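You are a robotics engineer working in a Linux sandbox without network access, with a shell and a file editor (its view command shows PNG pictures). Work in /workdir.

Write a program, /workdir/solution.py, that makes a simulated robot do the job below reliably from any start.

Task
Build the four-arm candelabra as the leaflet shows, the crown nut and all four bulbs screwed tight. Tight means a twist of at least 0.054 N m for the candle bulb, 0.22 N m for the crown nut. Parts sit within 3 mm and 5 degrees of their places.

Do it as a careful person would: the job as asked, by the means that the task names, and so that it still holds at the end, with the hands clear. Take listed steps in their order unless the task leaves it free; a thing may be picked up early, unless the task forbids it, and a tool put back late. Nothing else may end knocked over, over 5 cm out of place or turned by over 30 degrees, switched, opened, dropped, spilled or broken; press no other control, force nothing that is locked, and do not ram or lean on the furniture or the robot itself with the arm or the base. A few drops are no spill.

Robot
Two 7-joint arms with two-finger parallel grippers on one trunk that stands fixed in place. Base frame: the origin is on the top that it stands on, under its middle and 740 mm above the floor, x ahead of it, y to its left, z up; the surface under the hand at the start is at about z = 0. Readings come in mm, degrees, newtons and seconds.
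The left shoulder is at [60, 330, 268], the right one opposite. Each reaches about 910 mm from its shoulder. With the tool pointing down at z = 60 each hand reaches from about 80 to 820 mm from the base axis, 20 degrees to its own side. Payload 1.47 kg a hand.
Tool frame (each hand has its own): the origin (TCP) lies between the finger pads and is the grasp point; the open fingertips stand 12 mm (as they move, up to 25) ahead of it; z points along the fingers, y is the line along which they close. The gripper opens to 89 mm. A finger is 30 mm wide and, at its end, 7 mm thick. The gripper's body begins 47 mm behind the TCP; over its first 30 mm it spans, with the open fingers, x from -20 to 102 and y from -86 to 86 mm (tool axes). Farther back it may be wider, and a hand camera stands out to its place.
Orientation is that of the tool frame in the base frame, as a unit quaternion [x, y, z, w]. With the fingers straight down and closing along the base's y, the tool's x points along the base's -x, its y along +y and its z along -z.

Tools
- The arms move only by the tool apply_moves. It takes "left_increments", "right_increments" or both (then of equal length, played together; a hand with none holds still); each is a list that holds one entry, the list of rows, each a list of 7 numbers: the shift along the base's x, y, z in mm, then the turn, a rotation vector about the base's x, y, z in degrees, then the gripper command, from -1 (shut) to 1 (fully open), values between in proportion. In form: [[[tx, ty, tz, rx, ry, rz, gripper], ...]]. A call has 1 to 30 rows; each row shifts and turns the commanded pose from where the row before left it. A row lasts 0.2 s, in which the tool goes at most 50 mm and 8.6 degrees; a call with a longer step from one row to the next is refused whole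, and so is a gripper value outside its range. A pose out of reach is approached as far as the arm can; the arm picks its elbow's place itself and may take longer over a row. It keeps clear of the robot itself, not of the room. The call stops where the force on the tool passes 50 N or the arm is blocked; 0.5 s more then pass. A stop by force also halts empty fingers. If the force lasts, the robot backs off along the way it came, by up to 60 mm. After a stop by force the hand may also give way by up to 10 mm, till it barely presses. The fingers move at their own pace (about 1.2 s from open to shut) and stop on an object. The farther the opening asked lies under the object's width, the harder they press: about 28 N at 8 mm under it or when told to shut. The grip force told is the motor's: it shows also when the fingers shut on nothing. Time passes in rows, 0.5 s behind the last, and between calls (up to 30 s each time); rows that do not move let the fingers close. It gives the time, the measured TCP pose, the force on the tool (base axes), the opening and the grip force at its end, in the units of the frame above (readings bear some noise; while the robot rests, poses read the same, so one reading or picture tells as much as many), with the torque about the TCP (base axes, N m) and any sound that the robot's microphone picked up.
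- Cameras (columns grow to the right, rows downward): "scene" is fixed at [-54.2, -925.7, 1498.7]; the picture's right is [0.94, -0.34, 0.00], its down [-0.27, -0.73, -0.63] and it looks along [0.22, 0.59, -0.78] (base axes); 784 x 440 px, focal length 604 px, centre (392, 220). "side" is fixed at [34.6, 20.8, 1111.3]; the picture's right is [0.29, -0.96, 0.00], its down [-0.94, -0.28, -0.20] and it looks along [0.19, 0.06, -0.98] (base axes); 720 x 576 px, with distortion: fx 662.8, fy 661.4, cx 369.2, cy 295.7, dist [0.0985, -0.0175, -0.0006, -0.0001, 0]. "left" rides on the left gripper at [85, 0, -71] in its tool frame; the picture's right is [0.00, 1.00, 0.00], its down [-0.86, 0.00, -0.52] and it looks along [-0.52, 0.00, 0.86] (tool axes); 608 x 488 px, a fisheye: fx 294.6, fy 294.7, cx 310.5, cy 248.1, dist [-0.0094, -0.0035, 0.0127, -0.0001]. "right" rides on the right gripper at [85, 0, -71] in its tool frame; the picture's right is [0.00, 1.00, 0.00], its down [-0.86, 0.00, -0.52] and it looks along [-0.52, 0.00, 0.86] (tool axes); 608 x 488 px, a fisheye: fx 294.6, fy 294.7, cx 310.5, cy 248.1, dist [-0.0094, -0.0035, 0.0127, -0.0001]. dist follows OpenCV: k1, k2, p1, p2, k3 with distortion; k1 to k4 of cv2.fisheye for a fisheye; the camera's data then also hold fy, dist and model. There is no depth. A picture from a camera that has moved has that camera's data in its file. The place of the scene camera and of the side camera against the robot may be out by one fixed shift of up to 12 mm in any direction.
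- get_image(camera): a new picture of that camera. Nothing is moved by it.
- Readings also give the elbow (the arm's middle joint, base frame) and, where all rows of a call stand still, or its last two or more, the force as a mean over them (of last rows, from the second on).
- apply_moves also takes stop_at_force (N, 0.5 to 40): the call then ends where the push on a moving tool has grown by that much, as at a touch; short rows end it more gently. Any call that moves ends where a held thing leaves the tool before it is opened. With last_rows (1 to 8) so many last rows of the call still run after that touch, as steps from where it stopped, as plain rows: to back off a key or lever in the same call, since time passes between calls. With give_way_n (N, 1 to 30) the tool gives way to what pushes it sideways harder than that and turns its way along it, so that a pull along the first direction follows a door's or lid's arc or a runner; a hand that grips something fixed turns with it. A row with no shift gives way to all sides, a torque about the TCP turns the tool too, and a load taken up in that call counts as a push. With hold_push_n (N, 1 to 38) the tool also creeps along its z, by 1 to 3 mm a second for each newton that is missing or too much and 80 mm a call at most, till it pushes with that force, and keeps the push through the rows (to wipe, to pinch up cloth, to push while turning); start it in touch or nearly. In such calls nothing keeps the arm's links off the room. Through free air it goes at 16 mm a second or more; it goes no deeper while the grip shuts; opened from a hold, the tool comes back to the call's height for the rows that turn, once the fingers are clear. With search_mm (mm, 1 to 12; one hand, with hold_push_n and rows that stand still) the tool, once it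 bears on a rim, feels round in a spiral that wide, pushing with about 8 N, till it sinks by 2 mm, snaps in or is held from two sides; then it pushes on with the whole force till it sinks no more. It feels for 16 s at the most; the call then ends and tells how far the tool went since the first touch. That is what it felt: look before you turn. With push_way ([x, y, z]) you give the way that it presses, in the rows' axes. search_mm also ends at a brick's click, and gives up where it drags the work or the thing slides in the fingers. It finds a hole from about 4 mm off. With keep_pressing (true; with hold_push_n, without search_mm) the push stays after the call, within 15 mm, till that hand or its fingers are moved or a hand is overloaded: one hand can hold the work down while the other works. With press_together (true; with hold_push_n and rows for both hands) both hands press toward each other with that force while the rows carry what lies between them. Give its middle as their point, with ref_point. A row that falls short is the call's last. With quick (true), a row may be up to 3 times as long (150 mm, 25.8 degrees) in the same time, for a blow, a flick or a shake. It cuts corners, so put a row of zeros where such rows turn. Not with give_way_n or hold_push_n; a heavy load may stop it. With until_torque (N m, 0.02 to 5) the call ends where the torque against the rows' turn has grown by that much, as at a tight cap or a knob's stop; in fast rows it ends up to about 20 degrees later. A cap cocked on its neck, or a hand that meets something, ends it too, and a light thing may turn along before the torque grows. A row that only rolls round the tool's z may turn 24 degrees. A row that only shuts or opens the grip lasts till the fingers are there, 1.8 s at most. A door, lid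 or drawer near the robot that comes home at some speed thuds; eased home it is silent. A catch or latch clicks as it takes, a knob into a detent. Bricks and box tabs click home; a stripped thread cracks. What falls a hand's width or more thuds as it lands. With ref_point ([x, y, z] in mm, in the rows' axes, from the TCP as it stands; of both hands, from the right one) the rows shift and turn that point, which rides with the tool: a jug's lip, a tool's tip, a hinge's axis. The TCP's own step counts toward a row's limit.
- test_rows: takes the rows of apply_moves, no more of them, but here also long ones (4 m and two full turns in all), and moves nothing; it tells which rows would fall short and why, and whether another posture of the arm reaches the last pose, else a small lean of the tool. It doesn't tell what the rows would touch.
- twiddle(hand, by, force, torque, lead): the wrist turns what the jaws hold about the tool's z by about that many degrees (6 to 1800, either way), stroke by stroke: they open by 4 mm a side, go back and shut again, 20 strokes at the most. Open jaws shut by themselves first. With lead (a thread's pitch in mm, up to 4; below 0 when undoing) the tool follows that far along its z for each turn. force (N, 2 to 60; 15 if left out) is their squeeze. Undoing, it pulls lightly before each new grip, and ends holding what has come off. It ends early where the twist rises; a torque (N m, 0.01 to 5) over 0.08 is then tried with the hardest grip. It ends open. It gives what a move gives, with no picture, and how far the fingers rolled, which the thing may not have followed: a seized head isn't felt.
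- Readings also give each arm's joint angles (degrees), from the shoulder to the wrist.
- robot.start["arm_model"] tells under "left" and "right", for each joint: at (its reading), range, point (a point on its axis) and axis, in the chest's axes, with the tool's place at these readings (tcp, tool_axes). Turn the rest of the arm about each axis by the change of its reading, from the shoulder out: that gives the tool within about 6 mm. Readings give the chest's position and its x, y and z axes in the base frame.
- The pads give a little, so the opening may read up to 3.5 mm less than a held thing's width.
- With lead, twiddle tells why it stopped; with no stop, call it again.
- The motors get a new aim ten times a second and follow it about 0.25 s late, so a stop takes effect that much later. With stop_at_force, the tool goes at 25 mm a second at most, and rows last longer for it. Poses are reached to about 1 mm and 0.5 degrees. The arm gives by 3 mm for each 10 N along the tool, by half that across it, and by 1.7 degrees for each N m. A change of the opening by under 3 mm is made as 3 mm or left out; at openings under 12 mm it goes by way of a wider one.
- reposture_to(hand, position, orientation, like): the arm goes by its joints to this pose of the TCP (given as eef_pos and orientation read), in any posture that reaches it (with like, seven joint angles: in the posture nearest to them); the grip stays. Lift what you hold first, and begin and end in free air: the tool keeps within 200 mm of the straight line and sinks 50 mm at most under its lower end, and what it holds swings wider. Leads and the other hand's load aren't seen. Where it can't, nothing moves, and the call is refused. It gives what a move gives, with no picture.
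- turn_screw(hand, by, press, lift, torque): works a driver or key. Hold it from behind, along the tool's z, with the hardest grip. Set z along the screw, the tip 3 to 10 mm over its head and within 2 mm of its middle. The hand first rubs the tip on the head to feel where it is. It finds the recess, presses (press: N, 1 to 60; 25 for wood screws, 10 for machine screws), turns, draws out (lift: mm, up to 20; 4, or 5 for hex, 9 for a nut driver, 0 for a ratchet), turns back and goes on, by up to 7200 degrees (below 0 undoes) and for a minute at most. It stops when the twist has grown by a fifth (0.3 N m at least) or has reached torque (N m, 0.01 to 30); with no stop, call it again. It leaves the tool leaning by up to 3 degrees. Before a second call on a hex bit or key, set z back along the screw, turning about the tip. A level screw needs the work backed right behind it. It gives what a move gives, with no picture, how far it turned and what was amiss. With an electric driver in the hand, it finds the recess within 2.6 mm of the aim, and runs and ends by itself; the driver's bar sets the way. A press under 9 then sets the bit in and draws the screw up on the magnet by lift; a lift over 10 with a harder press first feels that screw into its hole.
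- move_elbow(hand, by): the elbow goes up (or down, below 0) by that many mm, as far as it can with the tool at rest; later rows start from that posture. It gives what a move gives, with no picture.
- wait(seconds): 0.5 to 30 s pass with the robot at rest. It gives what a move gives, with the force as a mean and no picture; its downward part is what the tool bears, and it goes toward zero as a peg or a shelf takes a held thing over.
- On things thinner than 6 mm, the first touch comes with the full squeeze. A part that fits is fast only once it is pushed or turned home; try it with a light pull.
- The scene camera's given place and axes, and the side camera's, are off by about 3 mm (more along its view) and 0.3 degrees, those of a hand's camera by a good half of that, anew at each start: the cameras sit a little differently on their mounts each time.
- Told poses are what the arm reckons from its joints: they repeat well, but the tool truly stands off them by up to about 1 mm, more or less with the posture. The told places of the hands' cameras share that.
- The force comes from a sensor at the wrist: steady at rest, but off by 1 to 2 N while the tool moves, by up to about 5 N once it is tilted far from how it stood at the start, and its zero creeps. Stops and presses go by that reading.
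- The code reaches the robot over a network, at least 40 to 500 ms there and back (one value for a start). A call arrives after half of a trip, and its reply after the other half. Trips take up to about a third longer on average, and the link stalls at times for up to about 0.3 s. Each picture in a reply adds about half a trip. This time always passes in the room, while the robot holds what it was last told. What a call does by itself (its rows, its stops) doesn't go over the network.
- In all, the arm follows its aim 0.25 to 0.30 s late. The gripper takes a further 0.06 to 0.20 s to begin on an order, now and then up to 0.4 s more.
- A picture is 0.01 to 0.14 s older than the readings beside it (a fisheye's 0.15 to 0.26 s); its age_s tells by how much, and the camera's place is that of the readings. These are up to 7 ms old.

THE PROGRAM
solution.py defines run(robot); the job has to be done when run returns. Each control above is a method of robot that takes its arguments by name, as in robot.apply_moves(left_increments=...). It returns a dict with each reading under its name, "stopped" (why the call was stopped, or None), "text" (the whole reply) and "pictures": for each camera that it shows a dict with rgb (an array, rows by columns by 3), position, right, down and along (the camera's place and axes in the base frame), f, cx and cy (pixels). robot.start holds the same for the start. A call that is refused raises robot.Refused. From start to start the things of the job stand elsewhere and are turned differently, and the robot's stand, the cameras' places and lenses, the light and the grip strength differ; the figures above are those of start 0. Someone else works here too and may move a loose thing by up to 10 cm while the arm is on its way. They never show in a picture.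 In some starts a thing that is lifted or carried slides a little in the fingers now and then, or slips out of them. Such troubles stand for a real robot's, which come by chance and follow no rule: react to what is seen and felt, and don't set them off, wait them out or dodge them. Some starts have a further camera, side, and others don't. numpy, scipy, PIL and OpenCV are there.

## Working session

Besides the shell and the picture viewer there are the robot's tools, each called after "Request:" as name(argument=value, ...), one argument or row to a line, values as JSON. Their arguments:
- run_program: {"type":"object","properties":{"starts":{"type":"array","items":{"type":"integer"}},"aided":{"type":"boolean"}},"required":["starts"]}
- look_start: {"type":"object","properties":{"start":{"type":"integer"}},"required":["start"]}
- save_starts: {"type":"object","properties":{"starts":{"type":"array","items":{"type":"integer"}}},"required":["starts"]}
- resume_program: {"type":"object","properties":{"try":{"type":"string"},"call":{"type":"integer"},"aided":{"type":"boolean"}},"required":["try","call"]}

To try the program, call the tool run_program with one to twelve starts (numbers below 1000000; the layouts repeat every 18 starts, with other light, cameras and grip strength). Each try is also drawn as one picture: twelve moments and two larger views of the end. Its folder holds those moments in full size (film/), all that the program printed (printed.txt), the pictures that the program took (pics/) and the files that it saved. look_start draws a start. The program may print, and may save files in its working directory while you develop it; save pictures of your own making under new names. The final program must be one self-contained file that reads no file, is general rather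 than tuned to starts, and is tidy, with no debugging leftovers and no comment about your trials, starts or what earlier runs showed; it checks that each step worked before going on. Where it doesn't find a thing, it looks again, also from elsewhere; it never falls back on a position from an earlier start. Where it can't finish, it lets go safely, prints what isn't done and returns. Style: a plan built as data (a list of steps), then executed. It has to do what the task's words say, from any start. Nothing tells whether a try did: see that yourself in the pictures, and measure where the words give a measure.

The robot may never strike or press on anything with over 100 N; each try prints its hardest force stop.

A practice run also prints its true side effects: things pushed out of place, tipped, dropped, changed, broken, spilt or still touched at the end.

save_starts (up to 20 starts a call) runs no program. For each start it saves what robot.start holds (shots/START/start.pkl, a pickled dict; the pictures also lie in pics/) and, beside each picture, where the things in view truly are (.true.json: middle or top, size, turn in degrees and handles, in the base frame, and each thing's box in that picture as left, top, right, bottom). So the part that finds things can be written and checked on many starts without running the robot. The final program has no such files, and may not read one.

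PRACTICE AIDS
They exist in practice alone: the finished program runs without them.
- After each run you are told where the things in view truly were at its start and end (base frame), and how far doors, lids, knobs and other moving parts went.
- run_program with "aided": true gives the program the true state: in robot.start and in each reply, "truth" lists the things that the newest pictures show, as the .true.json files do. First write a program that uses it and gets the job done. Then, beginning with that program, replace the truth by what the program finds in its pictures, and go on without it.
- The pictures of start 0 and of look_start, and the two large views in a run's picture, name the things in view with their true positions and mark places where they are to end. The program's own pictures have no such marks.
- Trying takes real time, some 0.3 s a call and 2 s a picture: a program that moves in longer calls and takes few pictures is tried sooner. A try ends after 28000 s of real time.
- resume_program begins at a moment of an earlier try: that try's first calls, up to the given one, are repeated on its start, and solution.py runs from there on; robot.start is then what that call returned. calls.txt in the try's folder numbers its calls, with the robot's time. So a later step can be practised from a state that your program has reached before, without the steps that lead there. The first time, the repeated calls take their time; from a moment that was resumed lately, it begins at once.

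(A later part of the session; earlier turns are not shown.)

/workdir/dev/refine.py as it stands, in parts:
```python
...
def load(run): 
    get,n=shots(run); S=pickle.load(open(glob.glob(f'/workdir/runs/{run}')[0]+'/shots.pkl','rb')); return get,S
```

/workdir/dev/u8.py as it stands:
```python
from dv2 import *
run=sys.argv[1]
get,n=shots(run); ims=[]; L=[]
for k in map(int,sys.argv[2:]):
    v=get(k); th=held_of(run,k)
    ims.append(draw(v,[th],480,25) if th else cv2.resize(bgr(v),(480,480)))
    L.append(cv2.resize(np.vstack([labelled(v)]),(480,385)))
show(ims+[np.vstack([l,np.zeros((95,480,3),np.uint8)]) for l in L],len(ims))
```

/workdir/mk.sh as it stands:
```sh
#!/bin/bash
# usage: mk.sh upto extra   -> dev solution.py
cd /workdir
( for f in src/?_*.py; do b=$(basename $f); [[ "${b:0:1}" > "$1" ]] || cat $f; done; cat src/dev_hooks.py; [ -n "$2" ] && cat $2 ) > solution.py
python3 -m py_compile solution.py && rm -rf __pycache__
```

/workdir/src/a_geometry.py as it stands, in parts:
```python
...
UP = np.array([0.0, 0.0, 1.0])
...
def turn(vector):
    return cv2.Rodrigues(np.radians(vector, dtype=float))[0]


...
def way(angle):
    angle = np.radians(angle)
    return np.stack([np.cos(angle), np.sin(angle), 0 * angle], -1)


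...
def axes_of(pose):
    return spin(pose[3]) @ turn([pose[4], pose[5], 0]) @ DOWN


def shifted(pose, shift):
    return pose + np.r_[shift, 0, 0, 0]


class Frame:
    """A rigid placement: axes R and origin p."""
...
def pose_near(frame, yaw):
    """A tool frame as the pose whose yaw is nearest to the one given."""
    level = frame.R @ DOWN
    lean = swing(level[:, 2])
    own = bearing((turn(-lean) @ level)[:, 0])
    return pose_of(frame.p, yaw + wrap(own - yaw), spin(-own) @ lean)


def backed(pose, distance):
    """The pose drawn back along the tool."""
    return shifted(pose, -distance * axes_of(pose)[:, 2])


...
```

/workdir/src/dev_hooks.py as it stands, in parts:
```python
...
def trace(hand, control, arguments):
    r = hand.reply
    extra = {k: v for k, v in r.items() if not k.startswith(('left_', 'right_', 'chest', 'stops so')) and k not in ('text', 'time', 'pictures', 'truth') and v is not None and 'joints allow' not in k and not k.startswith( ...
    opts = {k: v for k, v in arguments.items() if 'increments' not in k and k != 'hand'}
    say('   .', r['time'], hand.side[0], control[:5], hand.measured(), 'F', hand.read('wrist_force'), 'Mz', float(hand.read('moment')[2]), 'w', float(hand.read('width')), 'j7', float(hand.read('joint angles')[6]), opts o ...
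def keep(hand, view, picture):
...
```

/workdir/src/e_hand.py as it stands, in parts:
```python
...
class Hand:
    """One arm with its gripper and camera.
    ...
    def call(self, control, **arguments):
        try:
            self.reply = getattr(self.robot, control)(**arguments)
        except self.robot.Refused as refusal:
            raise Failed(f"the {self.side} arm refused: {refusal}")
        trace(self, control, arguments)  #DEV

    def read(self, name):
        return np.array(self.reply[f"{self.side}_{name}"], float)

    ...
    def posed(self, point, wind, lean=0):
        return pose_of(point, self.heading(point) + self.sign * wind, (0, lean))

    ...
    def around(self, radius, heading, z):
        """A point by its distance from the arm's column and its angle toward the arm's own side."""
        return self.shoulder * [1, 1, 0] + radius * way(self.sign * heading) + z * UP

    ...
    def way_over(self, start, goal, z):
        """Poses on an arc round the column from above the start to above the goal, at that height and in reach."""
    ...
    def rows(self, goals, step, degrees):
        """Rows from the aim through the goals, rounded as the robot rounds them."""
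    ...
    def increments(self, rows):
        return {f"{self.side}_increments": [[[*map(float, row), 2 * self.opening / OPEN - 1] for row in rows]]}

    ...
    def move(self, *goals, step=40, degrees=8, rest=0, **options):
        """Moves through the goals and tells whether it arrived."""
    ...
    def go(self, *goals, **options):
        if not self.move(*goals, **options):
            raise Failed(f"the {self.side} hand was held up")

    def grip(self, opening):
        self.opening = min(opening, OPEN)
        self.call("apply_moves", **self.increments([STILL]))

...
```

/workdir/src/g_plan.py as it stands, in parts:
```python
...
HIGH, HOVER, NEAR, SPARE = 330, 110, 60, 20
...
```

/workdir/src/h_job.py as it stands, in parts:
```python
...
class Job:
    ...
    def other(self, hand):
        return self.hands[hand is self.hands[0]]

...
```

```bash
cd /workdir; grep -v "# pic" runs/022_start7/log.txt | cut -c1-210 | awk '/STEP set in arm 1 0/,/STEP set in arm 2 1/' | grep -v "^SURVEY" | head -90
```

```text
STEP set in arm 1 0
TAKE arm left [387.5 179.6  55.3] [426.2 178.2  61.7 177.8   0.    1.7] 4.95
   . 149.8 l apply [292.1  53.5 229.6 124.1  -0.1   0.1] F [0.1 0.3 0. ] Mz 0.01 w 34.0 j7 -7.8  
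   . 153.5 l apply [422.2 178.3 171.4 177.8   0.1   1.7] F [0.  0.1 0.1] Mz 0.0 w 34.0 j7 21.6  
   MEASURE 0.61 [435.7 178.5  36. ] [ -2.9   0.4 177.7]
   . 155.3 l apply [423.9 179.4 121.7 177.8   0.1   1.7] F [0.2 0.  0.2] Mz 0.02 w 34.0 j7 21.3  
   MEASURE 0.7 [435.8 178.6  36. ] [ -3.    0.7 177.9]
   . 156.9 l apply [425.3 178.9  87.1 177.9   0.7   1.8] F [ 0.3 -0.1  0. ] Mz 0.01 w 34.0 j7 20.4  
   . 159.4 l apply [426.4 179.1  61.4 177.8   0.7   1.8] F [-0.2  0.3  0.1] Mz 0.01 w 34.0 j7 20.1 {'stop_at_force': 6} 
   . 160.9 l apply [426.4 179.1  61.5 177.8   0.7   1.8] F [-0.1  0.3  0.4] Mz 0.01 w 13.9 j7 20.2  
   . 162.6 l apply [426.9 178.8  90.2 177.8   0.7   2. ] F [ 0.1  0.  -0.9] Mz 0.01 w 13.9 j7 20.4  
   . 164.6 l apply [422.9 179.8 199.7 177.8   0.2   2.2] F [-0.1 -0.1 -0.9] Mz 0.0 w 13.9 j7 21.3  
   GAUGE 24 arm 0.6 [-0.3 -0.  -0. ] 0.62 [ 0.2 -0.  -0.8] [-0.   0.4 -0. ]
SET arm 2 [301.9 -14.9 109.2 218.2   0.7  -0.3] 2.42
   . 168.9 l apply [255.  -51.9 181.6 217.9   0.4  -0.4] F [ 0.2  0.3 -1. ] Mz 0.01 w 13.9 j7 98.1  
   GAUGE 25 arm 0.6 [ 0. -0.  0.] 0.6 [ 0.1 -0.  -0. ] [-0.1 -0.1 -0. ]
   TRACK 0.65 [0.2 0.2 0. ] 0.0
   SIGHT 0.55 [-0.1  0.   0. ]
   . 171.2 l apply [301.6 -14.2 152.1 218.3   0.9  -0.4] F [ 0.   0.1 -1.2] Mz 0.0 w 13.9 j7 90.9  
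   GAUGE 26 arm 0.56 [-0.   0.1  0. ] 0.58 [ 0.1  0.1 -0.1] [-0.1 -0.  -0. ]
   SIGHT 0.63 [-0.  -0.1  0. ]
   . 173.5 l apply [301.6 -14.2 134.5 218.3   1.2  -0.7] F [ 0.1  0.1 -1.1] Mz 0.01 w 13.9 j7 91.2  
   . 178.9 l apply [301.6 -14.4 109.8 218.3   1.3  -0.6] F [ 0.  -0.1  0.2] Mz 0.0 w 13.9 j7 92.6 {'stop_at_force': 2.5} {'stopped': "stopped in row 24 (left hand): the force on the tool changed by as much as w
   TOUCH [-0.1 -0.2  0.5]
   . 180.2 l apply [301.6 -14.4 109.7 218.3   1.2  -0.7] F [ 0.2 -0.1 -0.2] Mz 0.0 w 34.4 j7 92.6  
   . 181.5 l apply [301.5 -14.3 130.6 218.2   1.3  -0.6] F [-0.2 -0.2  0.2] Mz 0.01 w 34.4 j7 91.4  
   . 183.2 l apply [301.4 -13.7 170.2 218.3   1.2  -0.7] F [-0.1 -0.3 -0.1] Mz 0.01 w 34.4 j7 89.9  
   STAYED arm 0.58 [-1.1 -0.6 -1.2]
STEP set in arm 2 0
TAKE arm left [392.  299.5  54.9] [430.7 298.1  61.7 177.9   0.1   2.1] 5.0
   . 186.2 l apply [301.3 -13.7 170.1 218.3   1.2  -0.7] F [-0.1 -0.1 -0.2] Mz 0.01 w 34.4 j7 89.9  
   . 190.5 l apply [426.6 298.1 171.6 177.9  -0.2   2.4] F [-0.1  0.2  0. ] Mz 0.01 w 34.4 j7 5.9  
   MEASURE 0.63 [440.1 298.3  36. ] [ -3.    0.4 177.7]
   . 192.3 l apply [427.9 299.1 121.5 177.9  -0.    2.1] F [0.  0.1 0.1] Mz 0.01 w 34.4 j7 5.0  
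   MEASURE 0.72 [440.  298.4  36. ] [ -3.1   0.1 177.7]
   . 193.8 l apply [429.  299.2  86.  177.9  -0.1   1.9] F [-0.3  0.1 -0.2] Mz 0.01 w 34.4 j7 4.2  
   . 196.3 l apply [430.5 299.1  61.5 177.5  -0.    1.9] F [-0.1 -0.2  0. ] Mz 0.02 w 34.4 j7 2.7 {'stop_at_force': 6} 
   . 197.8 l apply [430.6 299.   61.5 177.5  -0.    1.9] F [ 0.3 -0.4  0.3] Mz 0.03 w 13.9 j7 2.7  
   . 199.5 l apply [431.  298.1  89.9 177.5  -0.    2.1] F [-0.1  0.1 -1.2] Mz 0.0 w 13.9 j7 3.8  
   . 201.6 l apply [427.2 299.3 199.6 177.5  -0.    2.1] F [ 0.   0.1 -1.2] Mz 0.0 w 13.9 j7 5.0  
   GAUGE 30 arm 0.28 [0. 0. 0.] 0.33 [0.3 0.1 1.3] [ 0.   2.1 -0. ]
SET arm 0 [348.1  21.7 109.2  38.   -0.   -0.1] 2.26
   . 207.6 l apply [395.6  59.  182.1  38.3   0.    0. ] F [-0.3  0.  -0.8] Mz 0.0 w 13.9 j7 -102.7  
   GAUGE 31 arm 0.25 [-0.7  0.3 -0. ] 0.26 [-0.6  0.3 -0.2] [-0.   2.5 -0. ]
   TRACK 0.8 [-0.4 -0.3  0. ] -0.08
   SIGHT 0.72 [-0.   0.1  0. ]
   . 210.0 l apply [347.6  21.9 152.6  37.9   0.1   0.1] F [-0.1  0.4 -0.7] Mz 0.01 w 13.9 j7 -95.4  
   GAUGE 32 arm 0.22 [-0.7  0.3 -0. ] 0.23 [-0.5  0.2 -0.3] [-0.   1.2  0. ]
   SIGHT 0.76 [0.  0.1 0. ]
   . 212.3 l apply [348.1  21.  134.2  37.9   0.1   0.1] F [ 0.   0.  -0.8] Mz 0.01 w 13.9 j7 -95.2  
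   . 214.0 l apply [347.9  20.2 131.6  37.9   0.1   0.1] F [-0.2 -0.1  0.2] Mz 0.04 w 13.9 j7 -95.1 {'stop_at_force': 2.5} {'stopped': "stopped in row 5 (left hand): the force on the tool changed by as much as 
   TOUCH [-0.3 -1.  22.4]
   . 216.1 l apply [348.1  20.4 131.5  38.1   0.1   0.3] F [0.3 0.6 4.3] Mz 0.01 w 13.9 j7 -95.4 {'give_way_n': 1.5, 'hold_push_n': 7, 'push_way': [0, 0, -1]} 
   PRESSED [-0.1 -0.9 22.3]
   . 233.0 l apply [348.3  21.9 130.4  37.7  -0.3  -0.8] F [9.4 2.7 3. ] Mz 0.11 w 13.9 j7 -94.6 {'search_mm': 2.5, 'hold_push_n': 7, 'push_way': [0, 0, -1]} {'the left tool went since the first touch': [0.1, 1
   SEARCHED [ 0.5  0.8 21.1]
   . 234.3 l apply [347.8  22.7 131.   38.9   0.2   0.4] F [ 6.6  1.2 -3.3] Mz 0.0 w 13.9 j7 -94.9  
   . 235.6 l apply [347.8  22.7 130.6  38.9   0.2   0.5] F [ 1.  -0.1 -0.8] Mz -0.01 w 13.9 j7 -95.0 {'stop_at_force': 2.5} {'stopped': "stopped in row 3 (left hand): the force on the tool changed by as much as
   TOUCH [-0.4  1.2 21.5]
   . 237.7 l apply [348.   22.6 130.5  38.9   0.1   0.6] F [-0.2  1.2  7.1] Mz 0.0 w 13.9 j7 -95.1 {'give_way_n': 1.5, 'hold_push_n': 7, 'push_way': [0, 0, -1]} 
   PRESSED [-0.2  1.1 21.4]
   . 254.6 l apply [350.6  23.1 129.5  39.6   0.1   1.4] F [-4.2  5.7  7.1] Mz -0.36 w 14.4 j7 -95.8 {'search_mm': 2.5, 'hold_push_n': 7, 'push_way': [0, 0, -1]} {'the left tool went since the first touch': [2.
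   SEARCHED [ 2.1  1.3 20.5]
   . 255.8 l apply [348.6  20.8 133.5  37.4  -0.3   0.1] F [ 0.   0.  -0.8] Mz 0.01 w 13.9 j7 -95.9  
   . 257.2 l apply [348.3  21.3 132.   37.4  -0.2   0.1] F [-0.3  0.7 -0.8] Mz 0.0 w 13.9 j7 -95.8 {'stop_at_force': 2.5} {'stopped': "stopped in row 3 (left hand): the force on the tool changed by as much as w
   TOUCH [ 0.2 -0.  22.8]
   . 259.3 l apply [349.2  22.8 130.8  37.6  -0.6   0.1] F [0.6 1.  5.3] Mz 0.02 w 13.9 j7 -96.1 {'give_way_n': 1.5, 'hold_push_n': 7, 'push_way': [0, 0, -1]} 
   PRESSED [ 1.2  1.3 21.6]
   . 276.1 l apply [349.3  23.6 128.9  38.7  -0.4   0.4] F [-1.9 -1.2  6.3] Mz -0.08 w 13.9 j7 -95.4 {'search_mm': 2.5, 'hold_push_n': 7, 'push_way': [0, 0, -1]} {'the left tool went since the first touch': [0.
   SEARCHED [ 1.3  2.  19.8]
FAILED set in arm 2 the arm did not go in
   . 278.6 l apply [349.8  26.4 149.5  38.8  -0.    0.3] F [ 0.1  0.4 -0.9] Mz 0.01 w 13.9 j7 -95.6 {'stop_at_force': 8} 
   . 279.5 l apply [347.5  22.7 151.2  38.8  -0.    0.3] F [-0.1  0.  -0.8] Mz 0.01 w 13.9 j7 -95.1  
   . 286.3 l apply [336.1 512.3 328.5 204.5   0.2  14.7] F [-0.3  0.2 -0.8] Mz 0.01 w 13.9 j7 -2.1  
   . 289.4 l apply [210.3 590.6 329.1 260.    0.3  19.9] F [0.4 0.2 0.2] Mz 0.03 w 13.9 j7 34.3  
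   GAUGE 33 arm 0.1 [-0.3  0.1 -0. ] 0.14 [1.1 0.1 2.2] [-0.   2.3 -0. ]
   . 293.2 l apply [378.8 416.  329.3 215.    0.3  20. ] F [ 0.   0.2 -0.6] Mz 0.0 w 13.9 j7 22.3  
   GAUGE 34 arm 0.1 [ 0.1  0.2 -0. ] 0.14 [1.5 0.1 2. ] [-0.   2.5  0. ]
   . 296.6 l apply [558.6 373.9 328.8 205.    0.2  19.9] F [-0.1  0.5 -0.4] Mz -0.02 w 13.9 j7 24.5  
   GAUGE 35 arm 0.1 [-0.1  0.1 -0. ] 0.12 [0.5 0.2 1.7] [-0.  -0.6 -0. ]
   . 300.6 l apply [467.7  95.3 330.  169.6   0.   19.9] F [-0.8  0.2 -0.6] Mz 0.01 w 13.9 j7 18.2  
   GAUGE 36 arm 0.1 [-0.1  0.1  0. ] 0.12 [0.6 0.1 1.6] [-0.   0.1  0. ]
   . 303.8 l apply [332.7 231.  329.4 179.8  -0.   19.9] F [-0.6  0.  -0.5] Mz 0.01 w 13.9 j7 13.4  
   GAUGE 37 arm 0.1 [-0.1  0.2  0. ] 0.13 [0.6 0.1 1.7] [-0.  -0.2  0. ]
   . 307.3 l apply [226.   93.1 330.3 144.8   0.3  19.9] F [-0.4  0.2 -1.3] Mz 0.01 w 13.9 j7 3.9  
   GAUGE 38 arm 0.09 [0.1 0.1 0. ] 0.1 [0.9 0.  1.3] [0.  0.6 0. ]
   . 313.3 l apply [274.5 509.9 329.9 240.   -0.1   0.1] F [-0.1  0.  -0.9] Mz 0.01 w 13.9 j7 27.8  
   . 317.2 r apply [ 209.8 -590.   329.7 -259.9    0.1   20. ] F [-0.4 -0.2 -0.7] Mz 0.02 w 88.8 j7 68.4  
   . 320.9 r apply [ 379.2 -415.5  330.4 -215.2   -0.1   19.9] F [ 0.  -0.4 -0.3] Mz 0.01 w 88.8 j7 57.9  
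   . 324.3 r apply [ 558.5 -373.6  329.6 -204.9   -0.1   20.3] F [ 0.3 -0.3 -0.2] Mz 0.0 w 88.8 j7 44.1  
```

```bash
cd /workdir; python3 dev/u8.py 022_start7 24 30 32 34; grep "GAUGE" runs/022_start7/log.txt | cut -c1-120 | awk 'NR%4==0' | head -30
```

```text
written
   GAUGE 30 arm 0.28 [0. 0. 0.] 0.33 [0.3 0.1 1.3] [ 0.   2.1 -0. ]
   GAUGE 34 arm 0.1 [ 0.1  0.2 -0. ] 0.14 [1.5 0.1 2. ] [-0.   2.5  0. ]
   GAUGE 38 arm 0.09 [0.1 0.1 0. ] 0.1 [0.9 0.  1.3] [0.  0.6 0. ]
   GAUGE 48 arm 0.3 [-0.3  0.1 -0. ] 0.29 [-0.4  0.1  0.3] [ 0.  -0.2 -0. ]
   GAUGE 57 arm 0.28 [ 0.4 -0.2  0. ] 0.25 [-0.1 -0.2  0.3] [ 0.1  1.  -0. ]
```

View /workdir/v/m.png

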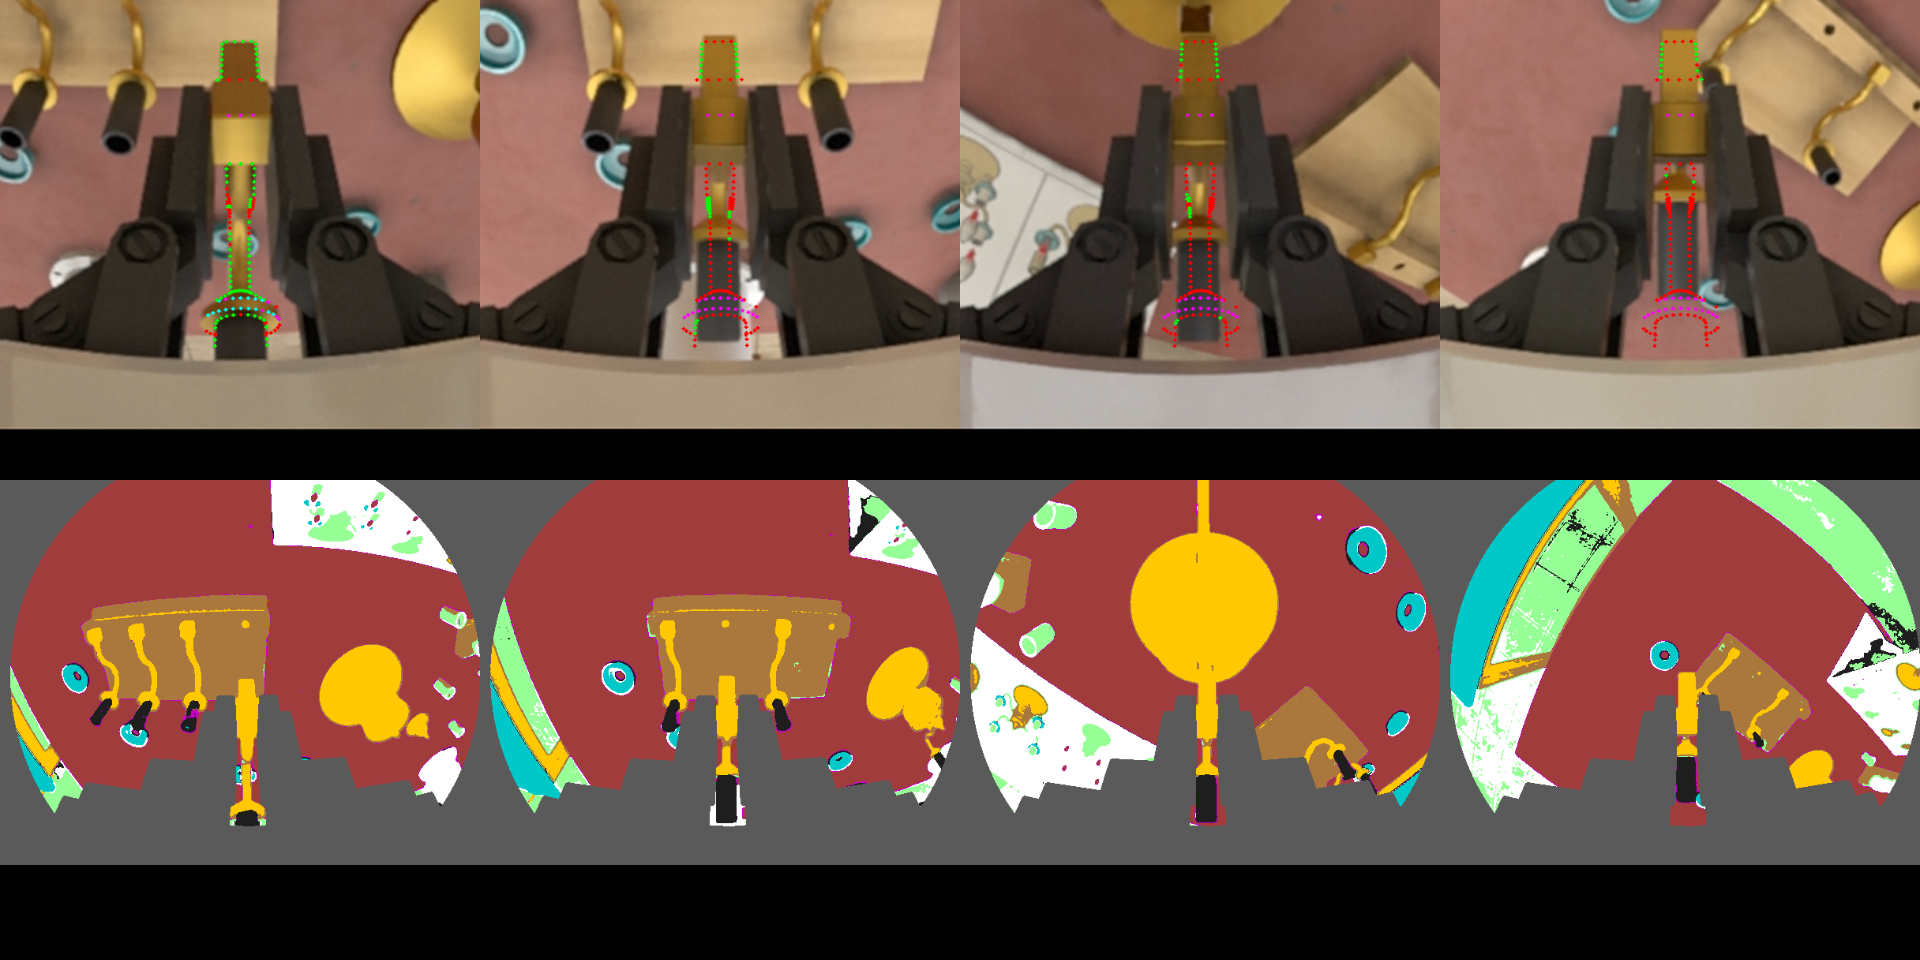

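```bash
cd /workdir; grep -v "^   \. \|# pic" runs/022_start7/log.txt | cut -c1-140 | awk '/STEP set in arm 2 1/,0' | grep -v "^SURVEY" | head -90; grep -h "GAUGE.* arm" runs/02[12]_start*/log.txt | awk '{print $4}' | tr '\n' ' '; grep -n -i "grasp\|force" runs/022_start7/calls.txt | head -5
```

```text
STEP set in arm 2 1
SET arm 1 [306.4  26.9 109.8 127.9  -0.   -0.1] 2.77
   GAUGE 45 arm 0.08 [-0.3  0.1 -0. ] 0.1 [0.2 0.1 1.6] [-0.  -1.4 -0. ]
   TRACK 0.74 [-0.4 -0.7  0. ] 0.23
   SIGHT 0.72 [-0.3 -0.1  0. ]
   GAUGE 46 arm 0.1 [0.3 0.2 0. ] 0.1 [0.2 0.2 0.7] [-0.  -0.1 -0. ]
   SIGHT 0.73 [-0.2  0.   0. ]
   TOUCH [-0.7  0.4 21.9]
   PRESSED [-1.2  1.6 21.2]
   SEARCHED [-4.4  4.2 17.6]
   TOUCH [ 1.6 -0.  21.9]
   PRESSED [ 1.9 -0.3 21.8]
   SEARCHED [-3.7  5.6 16.6]
   TOUCH [ 0.7  0.8 21.1]
   PRESSED [ 0.7  0.5 21. ]
   SEARCHED [-5.9  6.  14.7]
FAILED set in arm 2 the arm did not go in
   TOUCH [ 0.5 -0.3 23.8]
   PRESSED [ 1.6 -0.5 22. ]
   SEARCHED [ 5.4 -0.  18.1]
   TOUCH [ 0.3 -1.4 23.9]
   PRESSED [ 0.3 -1.5 23.9]
   SEARCHED [ 2.5 -0.7 18.3]
   TOUCH [ 0.3  0.8 22.6]
   PRESSED [ 1.8  0.3 18.2]
   SEARCHED [ 3.4 -1.9 17.8]
FAILED set in arm 2 the arm did not go in
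   GAUGE 47 arm 0.33 [-0.6  0.   0. ] 0.31 [-0.5  0.   0.1] [ 0.  -0.6  0. ]
   GAUGE 48 arm 0.3 [-0.3  0.1 -0. ] 0.29 [-0.4  0.1  0.3] [ 0.  -0.2 -0. ]
   GAUGE 49 arm 0.34 [-0.7 -0.1  0. ] 0.39 [-1.1 -0.1 -0.1] [ 0.1  1.  -0. ]
   GAUGE 50 arm 0.24 [ 0.4  0.1 -0. ] 0.25 [0.1 0.1 0.3] [ 0.   0.4 -0. ]
   GAUGE 51 arm 0.28 [-0.2  0.1 -0. ] 0.29 [-0.7  0.1  0.3] [ 0.   1.3 -0. ]
STEP set in arm 2 3
SET arm 3 [341.4 -19.2 109.8 -51.9  -0.6  -0.8] 4.25
   GAUGE 57 arm 0.28 [ 0.4 -0.2  0. ] 0.25 [-0.1 -0.2  0.3] [ 0.1  1.  -0. ]
   TRACK 0.72 [1.  0.5 0. ] 0.2
   SIGHT 0.72 [-0.1 -0.1  0. ]
   GAUGE 58 arm 0.15 [-0.2  0.3 -0. ] 0.19 [-0.3  0.3  1.1] [-0.   2.1 -0. ]
   SIGHT 0.7 [-0.  -0.2  0. ]
   TOUCH [ 0.3  0.1 20.1]
   PRESSED [ 0.   0.1 17.9]
   SEARCHED [ 3.2 -3.3 15.8]
   TOUCH [ 4.8  0.5 20.5]
   PRESSED [ 4.9  0.2 20.5]
   SEARCHED [ 3.  -3.4 15.4]
   TOUCH [ 0.4  1.  19.4]
   PRESSED [ 1.2 -0.8 18.8]
   SEARCHED [ 2.9 -2.7 17.1]
FAILED set in arm 2 the arm did not go in
   TOUCH [ 1.1 -0.3 26.8]
   PRESSED [ 0.3 -0.7 21.1]
   SEARCHED [-3.  -0.7 14.3]
   TOUCH [ 1.2  2.5 19.6]
   PRESSED [ 1.2  2.6 19.5]
   SEARCHED [-1.   0.6 14.1]
   TOUCH [-0.1  1.  17.7]
   PRESSED [-0.1  1.  17.7]
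   SEARCHED [ 1.3  4.2 13.6]
FAILED set in arm 2 the arm did not go in
   TOUCH [-0.3  0.1 19.3]
   PRESSED [ 0.4 -0.  19.3]
   SEARCHED [ 1.   3.5 13.8]
   TOUCH [ 1.6 -0.1 19.2]
   PRESSED [ 2.2 -0.3 19.3]
   SEARCHED [ 0.1  3.9 13.6]
   TOUCH [ 1.1  1.1 19.1]
   PRESSED [ 1.5  0.9 19.2]
   SEARCHED [-0.2  4.7 13.5]
0.73 0.76 0.72 0.69 0.6 0.65 0.68 0.69 0.71 0.68 0.58 0.59 0.55 0.66 0.52 0.56 0.45 0.59 0.64 0.57 0.62 0.58 0.6 0.55 0.6 0.63 0.61 0.6 0.55 0.51 0.61 0.67 0.65 0.65 0.65 0.46 0.64 0.56 0.55 0.6 0.6 0.6 0.55 0.64 0.62 0.65 0.52 0.52 0.56 0.49 0.58 0.58 0.72 0.75 0.61 0.59 0.65 0.49 0.55 0.53 0.61 0.64 0.63 0.67 0.66 0.69 0.66 0.66 0.63 0.64 0.42 0.6 0.63 0.59 0.66 0.72 0.52 0.51 0.65 0.67 0.62 0.66 0.6 0.63 0.6 0.6 0.56 0.28 0.25 0.22 0.1 0.1 0.1 0.1 0.1 0.09 0.08 0.1 0.33 0.3 0.34 0.24 0.28 0.28 0.15 0.53 0.64 0.66 0.57 0.66 0.69 0.57 0.62 0.6 0.63 0.6 0.57 0.68 0.51 0.54 0.69 0.66 0.64 0.68 0.68 0.59 
```

```bash
cd /workdir; grep -v "# pic" runs/022_start10/log.txt | cut -c1-260 | awk '/STEP set on drip cup 1 0/,/FAILED/' ; grep "SURVEY" runs/022_start10/log.txt | tail -1 | sed 's/array//g' | cut -c1-1200; python3 - <<'E'
import re,glob
for f in sorted(glob.glob('/workdir/runs/02[12]_start*/log.txt')):
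    for l in open(f):
        m=re.match(r'\s+GAUGE (\d+) ([a-z ]+) ([\d.]+) \[(.*?)\] ([\d.]+) \[(.*?)\] \[(.*?)\]',l)
        if m and 'start7' not in f:
            s=[float(x) for x in m[6].split()]; t=[float(x) for x in m[7].split()]
            if max(float(m[3]),float(m[5]))<.45 or max(map(abs,s))>2.5 or abs(t[1])>3: print(f.split('/')[-2],l.strip())
E
```

```text
STEP set on drip cup 1 0
TAKE drip cup left [247.8 394.9   7. ] [247.9 395.4  28.8  74.7   0.   15. ] 3.67
   . 595.4 r apply [ 274.1 -509.8  330.4 -264.9   -0.1   -0.1] F [0.3 0.1 0.3] Mz 0.01 w 47.6 j7 58.7  
   . 598.1 l apply [274.8 509.7 330.4  69.6  -0.1  -0.1] F [ 0.  -0.1  0.1] Mz 0.01 w 68.5 j7 -95.7  
   . 601.7 l apply [256.2 422.6 135.4  74.6  -0.2  14.9] F [ 0.1  0.4 -0.1] Mz 0.01 w 68.5 j7 -87.1  
   MEASURE 0.94 [247.9 394.7   0. ] [ 0.   0.  -0.3]
   . 604.1 l apply [251.7 410.1  86.9  74.8  -0.2  14.9] F [-0.1  0.2 -0.2] Mz 0.0 w 68.5 j7 -86.9  
   MEASURE 0.85 [247.7 394.6   0. ] [ 0.   0.  -0.2]
   . 606.3 l apply [248.8 401.1  53.1  74.6   0.   15. ] F [0.1 0.6 0.3] Mz 0.0 w 68.5 j7 -86.7  
   . 609.1 l apply [247.7 394.7  28.9  74.6  -0.1  15. ] F [0.3 0.2 0. ] Mz -0.02 w 68.5 j7 -85.7 {'stop_at_force': 6} 
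   . 611.4 l apply [248.  395.1  29.   74.6  -0.1  15. ] F [0.2 0.2 0.3] Mz 0.0 w 48.0 j7 -85.7  
   . 612.8 l apply [247.9 394.9  36.6  74.6  -0.1  15. ] F [ 0.3  0.2 -0.4] Mz 0.0 w 48.0 j7 -85.9  
   . 615.0 l apply [254.9 422.5 143.8  74.8   0.2  15. ] F [0.2 0.2 0.2] Mz -0.01 w 0.0 j7 -86.6  {'stopped': 'stopped in row 6 (left hand): the held thing left the tool; the commanded pose is now the measured one'}
FAILED set on drip cup 1 the drip cup slipped out of the fingers
SURVEY [('leaflet', ([580. , 160. , 134.7]), 0), ('arm rack', ([375., 437.,  23.]), -177), ('bulb rack', ([ 438., -186.,   14.]), -9), ('stand', ([376.3,  68.2,  55. ]), -43), ('arm', ([329.9,  17.6, 104.7]), -133), ('arm', ([422.7, 118.8, 104.7]), 47), ('arm', ([325.7, 114.6, 104.7]), 137), ('arm', ([426.9,  21.8, 104.7]), -43), ('crown nut', ([376.3,  68.2, 120. ]), -43), ('drip cup', ([273.1, 411.2,   7. ]), 0), ('drip cup', ([161.7, 340.7,   7. ]), 0), ('drip cup', ([175.1, 211.3,   7. ]), 0), ('drip cup', ([121.9, 479.4,   7. ]), 0), ('sleeve', ([ 307. , -205.8,   19.1]), 0), ('sleeve', ([312.1, -86.8,  19.1]), 0), ('sleeve', ([ 339. , -306.7,   19.1]), 0), ('sleeve', ([239.3, -94.9,  19.1]), 0), ('bulb', ([ 425.9, -279.7,   51. ]), 0), ('bulb', ([ 442., -161.,   51.]), 1), ('bulb', ([ 433.9, -220.4,   51. ]), 0), ('bulb', ([ 450.1, -101.5,   51. ]), 0)]
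021_start1 GAUGE 128 bulb 0.3 [-0.5 -0.1  0. ] 0.35 [ 0.2 -0.2 -0.9] [-0.1 -0.3 -0. ]
021_start1 GAUGE 130 bulb 0.52 [-0.2  0.1  0. ] 0.45 [ 1.4  0.3 -2.7] [-0.1  0.3 -0. ]
021_start1 GAUGE 134 bulb 0.54 [-1.  0. -0.] 0.47 [ 0.5  0.1 -2.6] [ 0.2  0.7 -0. ]
021_start2 GAUGE 148 bulb 0.35 [ 0.1 -0.1 -0. ] 0.37 [ 0.6 -0.1 -0.8] [ 0.1 -0.1  0. ]
```

```bash
cd /workdir; grep -v "# pic" runs/022_start8/log.txt | sed 's/array//g' | cut -c1-230 | awk '/STEP set in arm 3 0/,/STEP set in arm 4 1/' | grep -v "^   \. .*apply .*j7 [-0-9.]*  $" | head -70; grep -v "# pic" runs/022_start4/log.txt | grep -B6 "FAILED" | cut -c1-330
```

```text
STEP set in arm 3 0
TAKE arm left [414.5 442.4  54.9] [453.3 442.7  61.6 180.6  -0.6   2.2] 5.63
   MEASURE 0.68 [462.6 444.1  36. ] [   3.2    0.2 -179.1]
   MEASURE 0.68 [462.6 444.   36. ] [   2.9   -0.2 -179.1]
   . 545.2 l apply [453.1 443.9  61.5 180.8  -0.2   1.8] F [ 0.4  0.1 -0.3] Mz 0.01 w 34.4 j7 36.8 {'stop_at_force': 6} 
   GAUGE 78 arm 0.57 [-0.5 -0.   0. ] 0.57 [-0.3 -0.  -0.5] [ 0.   0.3 -0. ]
SET arm 2 [387.6 131.8 109.3 159.2  -0.8  -0.1] 2.97
   GAUGE 79 arm 0.62 [-0.1  0.1 -0. ] 0.63 [ 0.   0.1 -0. ] [-0.1 -0.1  0. ]
   TRACK 0.8 [0.3 0.2 0. ] -0.06
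   SIGHT 0.82 [-0.1 -0.1  0. ]
   GAUGE 80 arm 0.6 [0. 0. 0.] 0.59 [ 0.2  0.  -0.3] [-0.   0.2  0. ]
   SIGHT 0.77 [-0.   0.3  0. ]
   . 561.5 l apply [388.3 131.9 128.8 159.4  -1.4  -0. ] F [ 0.3 -0.1 -0.6] Mz 0.02 w 14.0 j7 58.8 {'stop_at_force': 2.5} {'stopped': "stopped in row 8 (left hand): the force on the tool changed by as much as was asked; the comman
   TOUCH [ 0.5  0.1 19.5]
   . 563.6 l apply [387.3 131.4 113.6 159.3  -1.4  -0. ] F [-0.1 -0.1 -0.8] Mz 0.0 w 14.0 j7 59.3 {'give_way_n': 1.5, 'hold_push_n': 7, 'push_way': [0, 0, -1]} 
   PRESSED [-0.5 -0.4  4.3]
   STAYED arm 0.68 [-1.9  0.1  1.1]
STEP set in arm 4 0
FAILED set in arm 4 no arm is in reach
SURVEY [('leaflet', ([590. , 110. , 134.7]), -3), ('arm rack', ([424., 353.,  23.]), -177), ('bulb rack', ([ 424., -200.,   14.]), -165), ('stand', ([415.2, 122. ,  55. ]), -21), ('arm', ([390.9,  57.8, 104.7]), -111), ('arm', ([4
STEP set in arm 4 1
   . 207.3 l apply [381.1 331.2 171.5 171.7   0.2   1.5] F [-0.1 -0.2 -0.1] Mz -0.01 w 34.6 j7 -8.6  
   MEASURE 0.68 [394.3 330.4  36. ] [ -2.6   0.4 172. ]
   . 209.2 l apply [382.2 332.4 121.9 171.7   0.2   1.7] F [ 0.  -0.4 -0.1] Mz -0.01 w 34.6 j7 -8.9  
   MEASURE 0.62 [394.  330.3  36. ] [ -3.    0.7 171.9]
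   . 211.0 l apply [383.2 332.   86.9 171.7   0.6   1.9] F [-0.1 -0.3  0.2] Mz -0.01 w 34.6 j7 -9.7  
   . 213.5 l apply [384.  331.3  61.1 171.7   0.6   1.9] F [-0.1 -0.3  0. ] Mz 0.0 w 34.6 j7 -10.0 {'stop_at_force': 6} {'stopped': "stopped in row 9 (left hand): the force on the tool changed by as much as was asked; the commanded pose now lies on the row's line, as far along as the tool 
FAILED set in arm 2 the left hand was held up
```

```bash
cd /workdir; grep -v "# pic" runs/022_start9/log.txt | sed 's/array//g' | grep -v "^SURVEY" | awk '/STEP set on drip cup 3 0/,0' | grep -B4 "FAILED" | cut -c1-400 | head -70
```

```text
TAKE drip cup left [ 76.3 450.    7. ] [ 76.  451.   30.1 285.1  -0.  -25. ] 6.05
   unreachable left [ 76.  451.   30.1 285.1  -0.  -25. ] left hand would fall short: row 12, 13 (row 12: joint 1, 2 at its end (1 is at the shoulder); short by 39.0 mm and 0.0 degrees; another posture of the arm reaches the last pose)
TAKE drip cup left [ 96.3 225.8   7. ] [ 96.5 224.8  30.1 104.8  -0.  -25. ] 6.37
   . 597.0 l apply [233.2 106.1 190.4  -4.   -0.  -15.1] F [-0.1 -0.3 -0.6] Mz 0.01 w 67.7 j7 -66.0  
FAILED set on drip cup 3 the left hand has no clear way
--
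   . 686.3 l apply [103.  200.5  84.3 104.9   0.  -24.9] F [-0.2  0.5 -0.2] Mz -0.01 w 67.7 j7 40.7  
   MEASURE 0.83 [ 96.1 226.    0. ] [ 0.   0.  -0.1]
   . 688.3 l apply [ 99.8 214.9  52.1 104.9   0.1 -25. ] F [-0.4  0.5 -0.2] Mz -0.02 w 67.7 j7 57.0  
   . 690.5 l apply [ 97.3 221.2  37.2 104.9   0.1 -25. ] F [-0.3  0.6 -0.3] Mz -0.02 w 67.7 j7 61.5 {'stop_at_force': 6} {'left hand out of reach, approached as far as the arm can': "row 6 (row 6: the arm would meet the robot's body; short by 4.0 mm and 0.0 degrees)"}
FAILED set on drip cup 3 the left hand was held up
--
TAKE drip cup left [ 95.9 225.9   7. ] [ 96.2 224.9  30.1 104.7  -0.  -25. ] 9.37
   unreachable left [ 96.2 224.9  30.1 104.7  -0.  -25. ] left hand would fall short: row 6 (row 6: the arm would meet the robot's body; short by 12.0 mm and 0.0 degrees; another posture of the arm reaches the last pose)
TAKE drip cup left [ 95.9 225.9   7. ] [ 96.5 225.   30.1 119.7  -0.  -25. ] 9.41
   unreachable left [ 96.5 225.   30.1 119.7  -0.  -25. ] left hand would fall short: row 6 (row 6: the arm would meet the robot's body; short by 12.0 mm and 0.0 degrees; another posture of the arm reaches the last pose)
FAILED set on drip cup 3 no drip cup is in reach
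--
   . 978.4 l apply [118.2 555.5 208.4 248.4  -0.1 -24.6] F [ 0.2 -0.7  0. ] Mz -0.02 w 68.0 j7 45.4  
   . 980.4 l apply [ 88.5 494.8 129.5 255.4  -0.1 -24.9] F [ 0.5 -0.4  0. ] Mz -0.03 w 68.0 j7 65.1  
   MEASURE 0.89 [ 76.9 451.3   0. ] [0.  0.  0.1]
   . 981.5 l apply [ 85.8 481.9  96.9 255.4  -0.  -25. ] F [ 0.3 -0.4 -0.1] Mz -0.02 w 68.0 j7 71.3  {'left hand out of reach, approached as far as the arm can': 'row 2 (row 2: joint 1, 2 at its end (1 is at the shoulder); short by 13.0 mm and 0.0 degrees)'}
FAILED set on drip cup 4 the left hand was held up
--
TAKE drip cup left [ 77.1 450.4   7. ] [ 76.2 453.6  30.2 104.9  -0.   45. ] 10.05
   unreachable left [ 76.2 453.6  30.2 104.9  -0.   45. ] left hand would fall short: row 7, 8 (row 7: joint 1, 2 at its end (1 is at the shoulder); short by 20.0 mm and 0.0 degrees; another posture of the arm reaches the last pose)
TAKE drip cup left [ 77.1 450.4   7. ] [ 77.1 453.7  30.2  89.9  -0.   45. ] 10.5
   unreachable left [ 77.1 453.7  30.2  89.9  -0.   45. ] left hand would fall short: row 8 (row 8: joint 1, 2 at its end (1 is at the shoulder); short by 63.0 mm and 0.0 degrees; another posture of the arm reaches the last pose)
FAILED set on drip cup 4 no drip cup is in reach
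--
TAKE drip cup left [ 76.9 449.5   7. ] [ 76.1 452.7  30.2 104.9   0.   45. ] 9.55
   unreachable left [ 76.1 452.7  30.2 104.9   0.   45. ] left hand would fall short: row 12, 13 (row 12: joint 1, 2 at its end (1 is at the shoulder); short by 20.0 mm and 0.0 degrees; another posture of the arm reaches the last pose)
TAKE drip cup left [ 76.9 449.5   7. ] [ 76.9 452.8  30.2  89.9   0.   45. ] 10.0
   unreachable left [ 76.9 452.8  30.2  89.9   0.   45. ] left hand would fall short: row 13 (row 13: joint 1, 2 at its end (1 is at the shoulder); short by 63.0 mm and 0.0 degrees; another posture of the arm reaches the last pose)
FAILED set on drip cup 4 no drip cup is in reach
--
TAKE drip cup left [ 76.2 449.1   7. ] [ 75.3 452.2  30.2 105.1   0.   45. ] 10.05
   unreachable left [ 75.3 452.2  30.2 105.1   0.   45. ] left hand would fall short: row 6, 7 (row 6: joint 1, 2 at its end (1 is at the shoulder); short by 23.0 mm and 0.0 degrees; another posture of the arm reaches the last pose)
TAKE drip cup left [ 76.2 449.1   7. ] [ 76.2 452.3  30.2  90.1   0.   45. ] 10.51
   unreachable left [ 76.2 452.3  30.2  90.1   0.   45. ] left hand would fall short: row 7 (row 7: joint 1, 2 at its end (1 is at the shoulder); short by 67.0 mm and 0.0 degrees; another posture of the arm reaches the last pose)
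FAILED set on drip cup 4 no drip cup is in reach
--
TAKE drip cup left [ 77.  450.7   7. ] [ 76.2 453.9  30.2 105.   -0.   45. ] 10.05
   unreachable left [ 76.2 453.9  30.2 105.   -0.   45. ] left hand would fall short: row 7, 8 (row 7: joint 1, 2 at its end (1 is at the shoulder); short by 20.0 mm and 0.0 degrees; another posture of the arm reaches the last pose)
TAKE drip cup left [ 77.  450.7   7. ] [ 74.7 453.1  30.2 135.    0.   45. ] 10.46
   unreachable left [ 74.7 453.1  30.2 135.    0.   45. ] left hand would fall short: row 7, 8 (row 7: joint 1, 2 at its end (1 is at the shoulder); short by 152.0 mm and 0.0 degrees; another posture of the arm reaches the last pose)
FAILED set on drip cup 4 no drip cup is in reach
```

```bash
cd /workdir; python3 - <<'E'
import pickle,numpy as np
s=pickle.load(open('shots/9/start.pkl','rb'))
import pprint
for side in ('left','right'):
    m=s['arm_model'][side]
    for k,v in m.items():
        print(side,k,v)
print([k for k in s])
E
head -c 1500 runs/022_start9/calls.txt; ls runs/022_start9
```

```text
left at [60.58, -21.1, -21.29, 114.2, -7.54, 85.52, -138.84]
left range [[-175.0, 175.0], [-116.0, 118.0], [-175.0, 175.0], [-3.0, 181.0], [-175.0, 175.0], [-95.0, 178.0], [-175.0, 175.0]]
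left point [[60.0, 330.0, 0.0], [60.0, 330.0, 0.0], [8.2, 421.9, 273.4], [47.2, 391.5, 291.0], [315.3, 170.4, 341.4], [315.3, 170.4, 341.4], [372.7, 120.3, 244.5]]
left axis [[0.0, 0.0, -1.0], [0.871, 0.4912, 0.0], [0.1769, -0.3136, -0.9329], [0.6452, 0.7527, -0.1307], [-0.7504, 0.6565, 0.0765], [0.6585, 0.7526, 0.0002], [-0.0013, 0.0009, 1.0]]
left slides [False, False, False, False, False, False, False]
left tcp [372.9, 120.1, 94.7]
left tool_axes [[-1.0, 0.0003, -0.0013], [0.0003, 1.0, -0.0009], [0.0013, -0.0009, -1.0]]
right at [58.8, -28.35, -21.77, 122.7, -10.18, 83.92, -139.52]
right range [[-175.0, 175.0], [-116.0, 118.0], [-175.0, 175.0], [-3.0, 181.0], [-175.0, 175.0], [-95.0, 178.0], [-175.0, 175.0]]
right point [[60.0, -330.0, 0.0], [60.0, -330.0, 0.0], [-12.1, -449.0, 257.9], [26.8, -422.4, 281.0], [300.7, -206.4, 321.2], [300.7, -206.4, 321.2], [358.6, -156.9, 224.3]]
right axis [[0.0, 0.0, 1.0], [-0.8554, 0.518, 0.0], [-0.246, -0.4062, 0.88], [-0.6254, 0.7602, 0.1761], [0.7561, 0.6461, -0.1044], [-0.6497, 0.7602, 0.0003], [0.0011, 0.0012, -1.0]]
right slides [False, False, False, False, False, False, False]
right tcp [358.8, -156.7, 74.5]
right tool_axes [[-1.0, -0.0006, -0.0011], [-0.0006, 1.0, 0.0012], [0.0011, 0.0012, -1.0]]
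['stopped', 'text', 'time', 'left_eef_pos', 'left_orientation', 'left_wrist_force', 'left_moment', 'left_width', 'left_grasp_force', 'left_joint angles', 'left_elbow', 'right_eef_pos', 'right_orientation', 'right_wrist_force', 'right_moment', 'right_width', 'right_grasp_force', 'right_joint angles', 'right_elbow', 'chest position', 'chest axes', 'pictures', 'arm_model']
1 1.2 s wait
2 2.2 s wait
3 6.1 s apply_moves
4 12.7 s apply_moves
5 14.1 s apply_moves
6 14.2 s get_image
7 17.8 s apply_moves
8 17.9 s get_image
9 21.0 s apply_moves
10 21.0 s get_image
11 24.7 s apply_moves
12 24.8 s get_image
13 27.9 s apply_moves
14 27.9 s get_image
15 31.0 s apply_moves
16 31.1 s get_image
17 36.8 s apply_moves
18 41.4 s apply_moves
19 41.5 s get_image
20 45.1 s apply_moves
21 45.2 s get_image
22 48.3 s apply_moves
23 48.3 s get_image
24 52.0 s apply_moves
25 52.1 s get_image
26 55.2 s apply_moves
27 55.2 s get_image
28 58.3 s apply_moves
29 58.3 s get_image
30 74.4 s apply_moves
31 79.0 s apply_moves
32 79.1 s get_image
33 83.4 s apply_moves
34 83.5 s get_image
35 87.8 s apply_moves
36 87.8 s get_image
37 92.3 s apply_moves
38 92.4 s get_image
39 98.5 s apply_moves
40 98.5 s get_image
41 100.4 s apply_moves
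42 105.6 s apply_moves
43 111.9 s apply_moves
44 112.0 s get_image
45 116.3 s apply_moves
46 116.3 s get_image
47 120.6 s apply_moves
48 120.7 s get_image
49 125.2 s apply_moves
50 125.2 s get_image
51 131.5 s apply_moves
52 131.6 s get_image
53 143.3 s test_rows
54 143.5 s test_rows
55 145.1 s apply_moves
56 149.1 s apply_moves
57 149.2 s get_image
58 150.7 s apply_moves
59 150.9 s get_image
60 152.2 s apply_moves
61 154.7 s apply_moves
62 156.1 s apply_moves
63 157.7 s apply_moves
64 159.7 s apply_moves
65 159.8 s get_image
66 160.0 s test_rows
67 163.9 s apply_moves
68 163.9 s get_image
69 166.0 s apply_moves
70 166.1 s get_image
71 168.1 s applycalls.txt
film
film.png
log.txt
pics
printed.txt
shots.pkl
solution.py
```

```bash
cd /workdir; python3 - <<'E'
s=open('src/dev_hooks.py').read()
s=s.replace("""'j7', float(hand.read('joint angles')[6]),""","""'j', hand.read('joint angles').round().astype(int),""")
open('src/dev_hooks.py','w').write(s)
E
cat > /tmp/x1.py <<'E'

def run(robot):
    hand=Hand(robot,'left'); other=Hand(robot,'right')
    def J(): return hand.read('joint angles').round()
    print('start',J(), hand.aim)
    other.go(*other.way_over(other.aim, other.posed(other.around(280,40,HIGH),120), HIGH))
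    hand.grip(68)
    def test(goals):
        t=robot.test_rows(**hand.increments(hand.rows(goals,400,90)))['text']
        return 'ok' if 'fall short' not in t else t[t.index('(')+1:][:60]
    for heading,radius in ((82,122),(-71,109),(0,105),(130,120)):
        top=hand.posed(hand.around(280,min(heading,100),300),165)
        hand.move(*hand.way_over(hand.aim,top,300),top)
        print('at',heading,J())
        for like in ([-min(heading,100),-30,0,60,0,90,0],[-min(heading,100),-30,0,60,170,-60,0]):
            try:
                q=Rotation.from_matrix(axes_of(top)).as_quat()
                hand.call('reposture_to',hand='left',position=[*map(float,top[:3])],orientation=[*map(float,q)],like=like)
                print('  repostured',J(),hand.reply['time'], hand.reply['stopped'])
            except Failed as e:
                print(e); continue
            hand.aim=top
            for dw in (0,):
              for lean in (0,15,25,35,45):
                row=[]
                for wind in (0,45,90,135,180,225,270):
                    # lean outward, whatever the yaw
                    p=hand.posed(hand.around(radius,heading,30),wind)
                    R=turn(lean*way(hand.heading(p)+90))@axes_of(p)
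                    p=pose_near(Frame(R,p[:3]),p[3])
                    hv=backed(p,110)
                    row.append(test([np.r_[top[:3],p[3:]],shifted(hv,100*UP+40*way(hand.heading(p))),hv,p])[:34])
                print('   lean',lean,' | '.join(r.split(': ')[-1][:22] for r in row))
        q=Rotation.from_matrix(axes_of(top)).as_quat()
        hand.call('reposture_to',hand='left',position=[*map(float,top[:3])],orientation=[*map(float,q)],like=[-min(heading,100),-30,0,60,0,90,0])
E
./mk.sh z /tmp/x1.py
```

```text
(no output)
```

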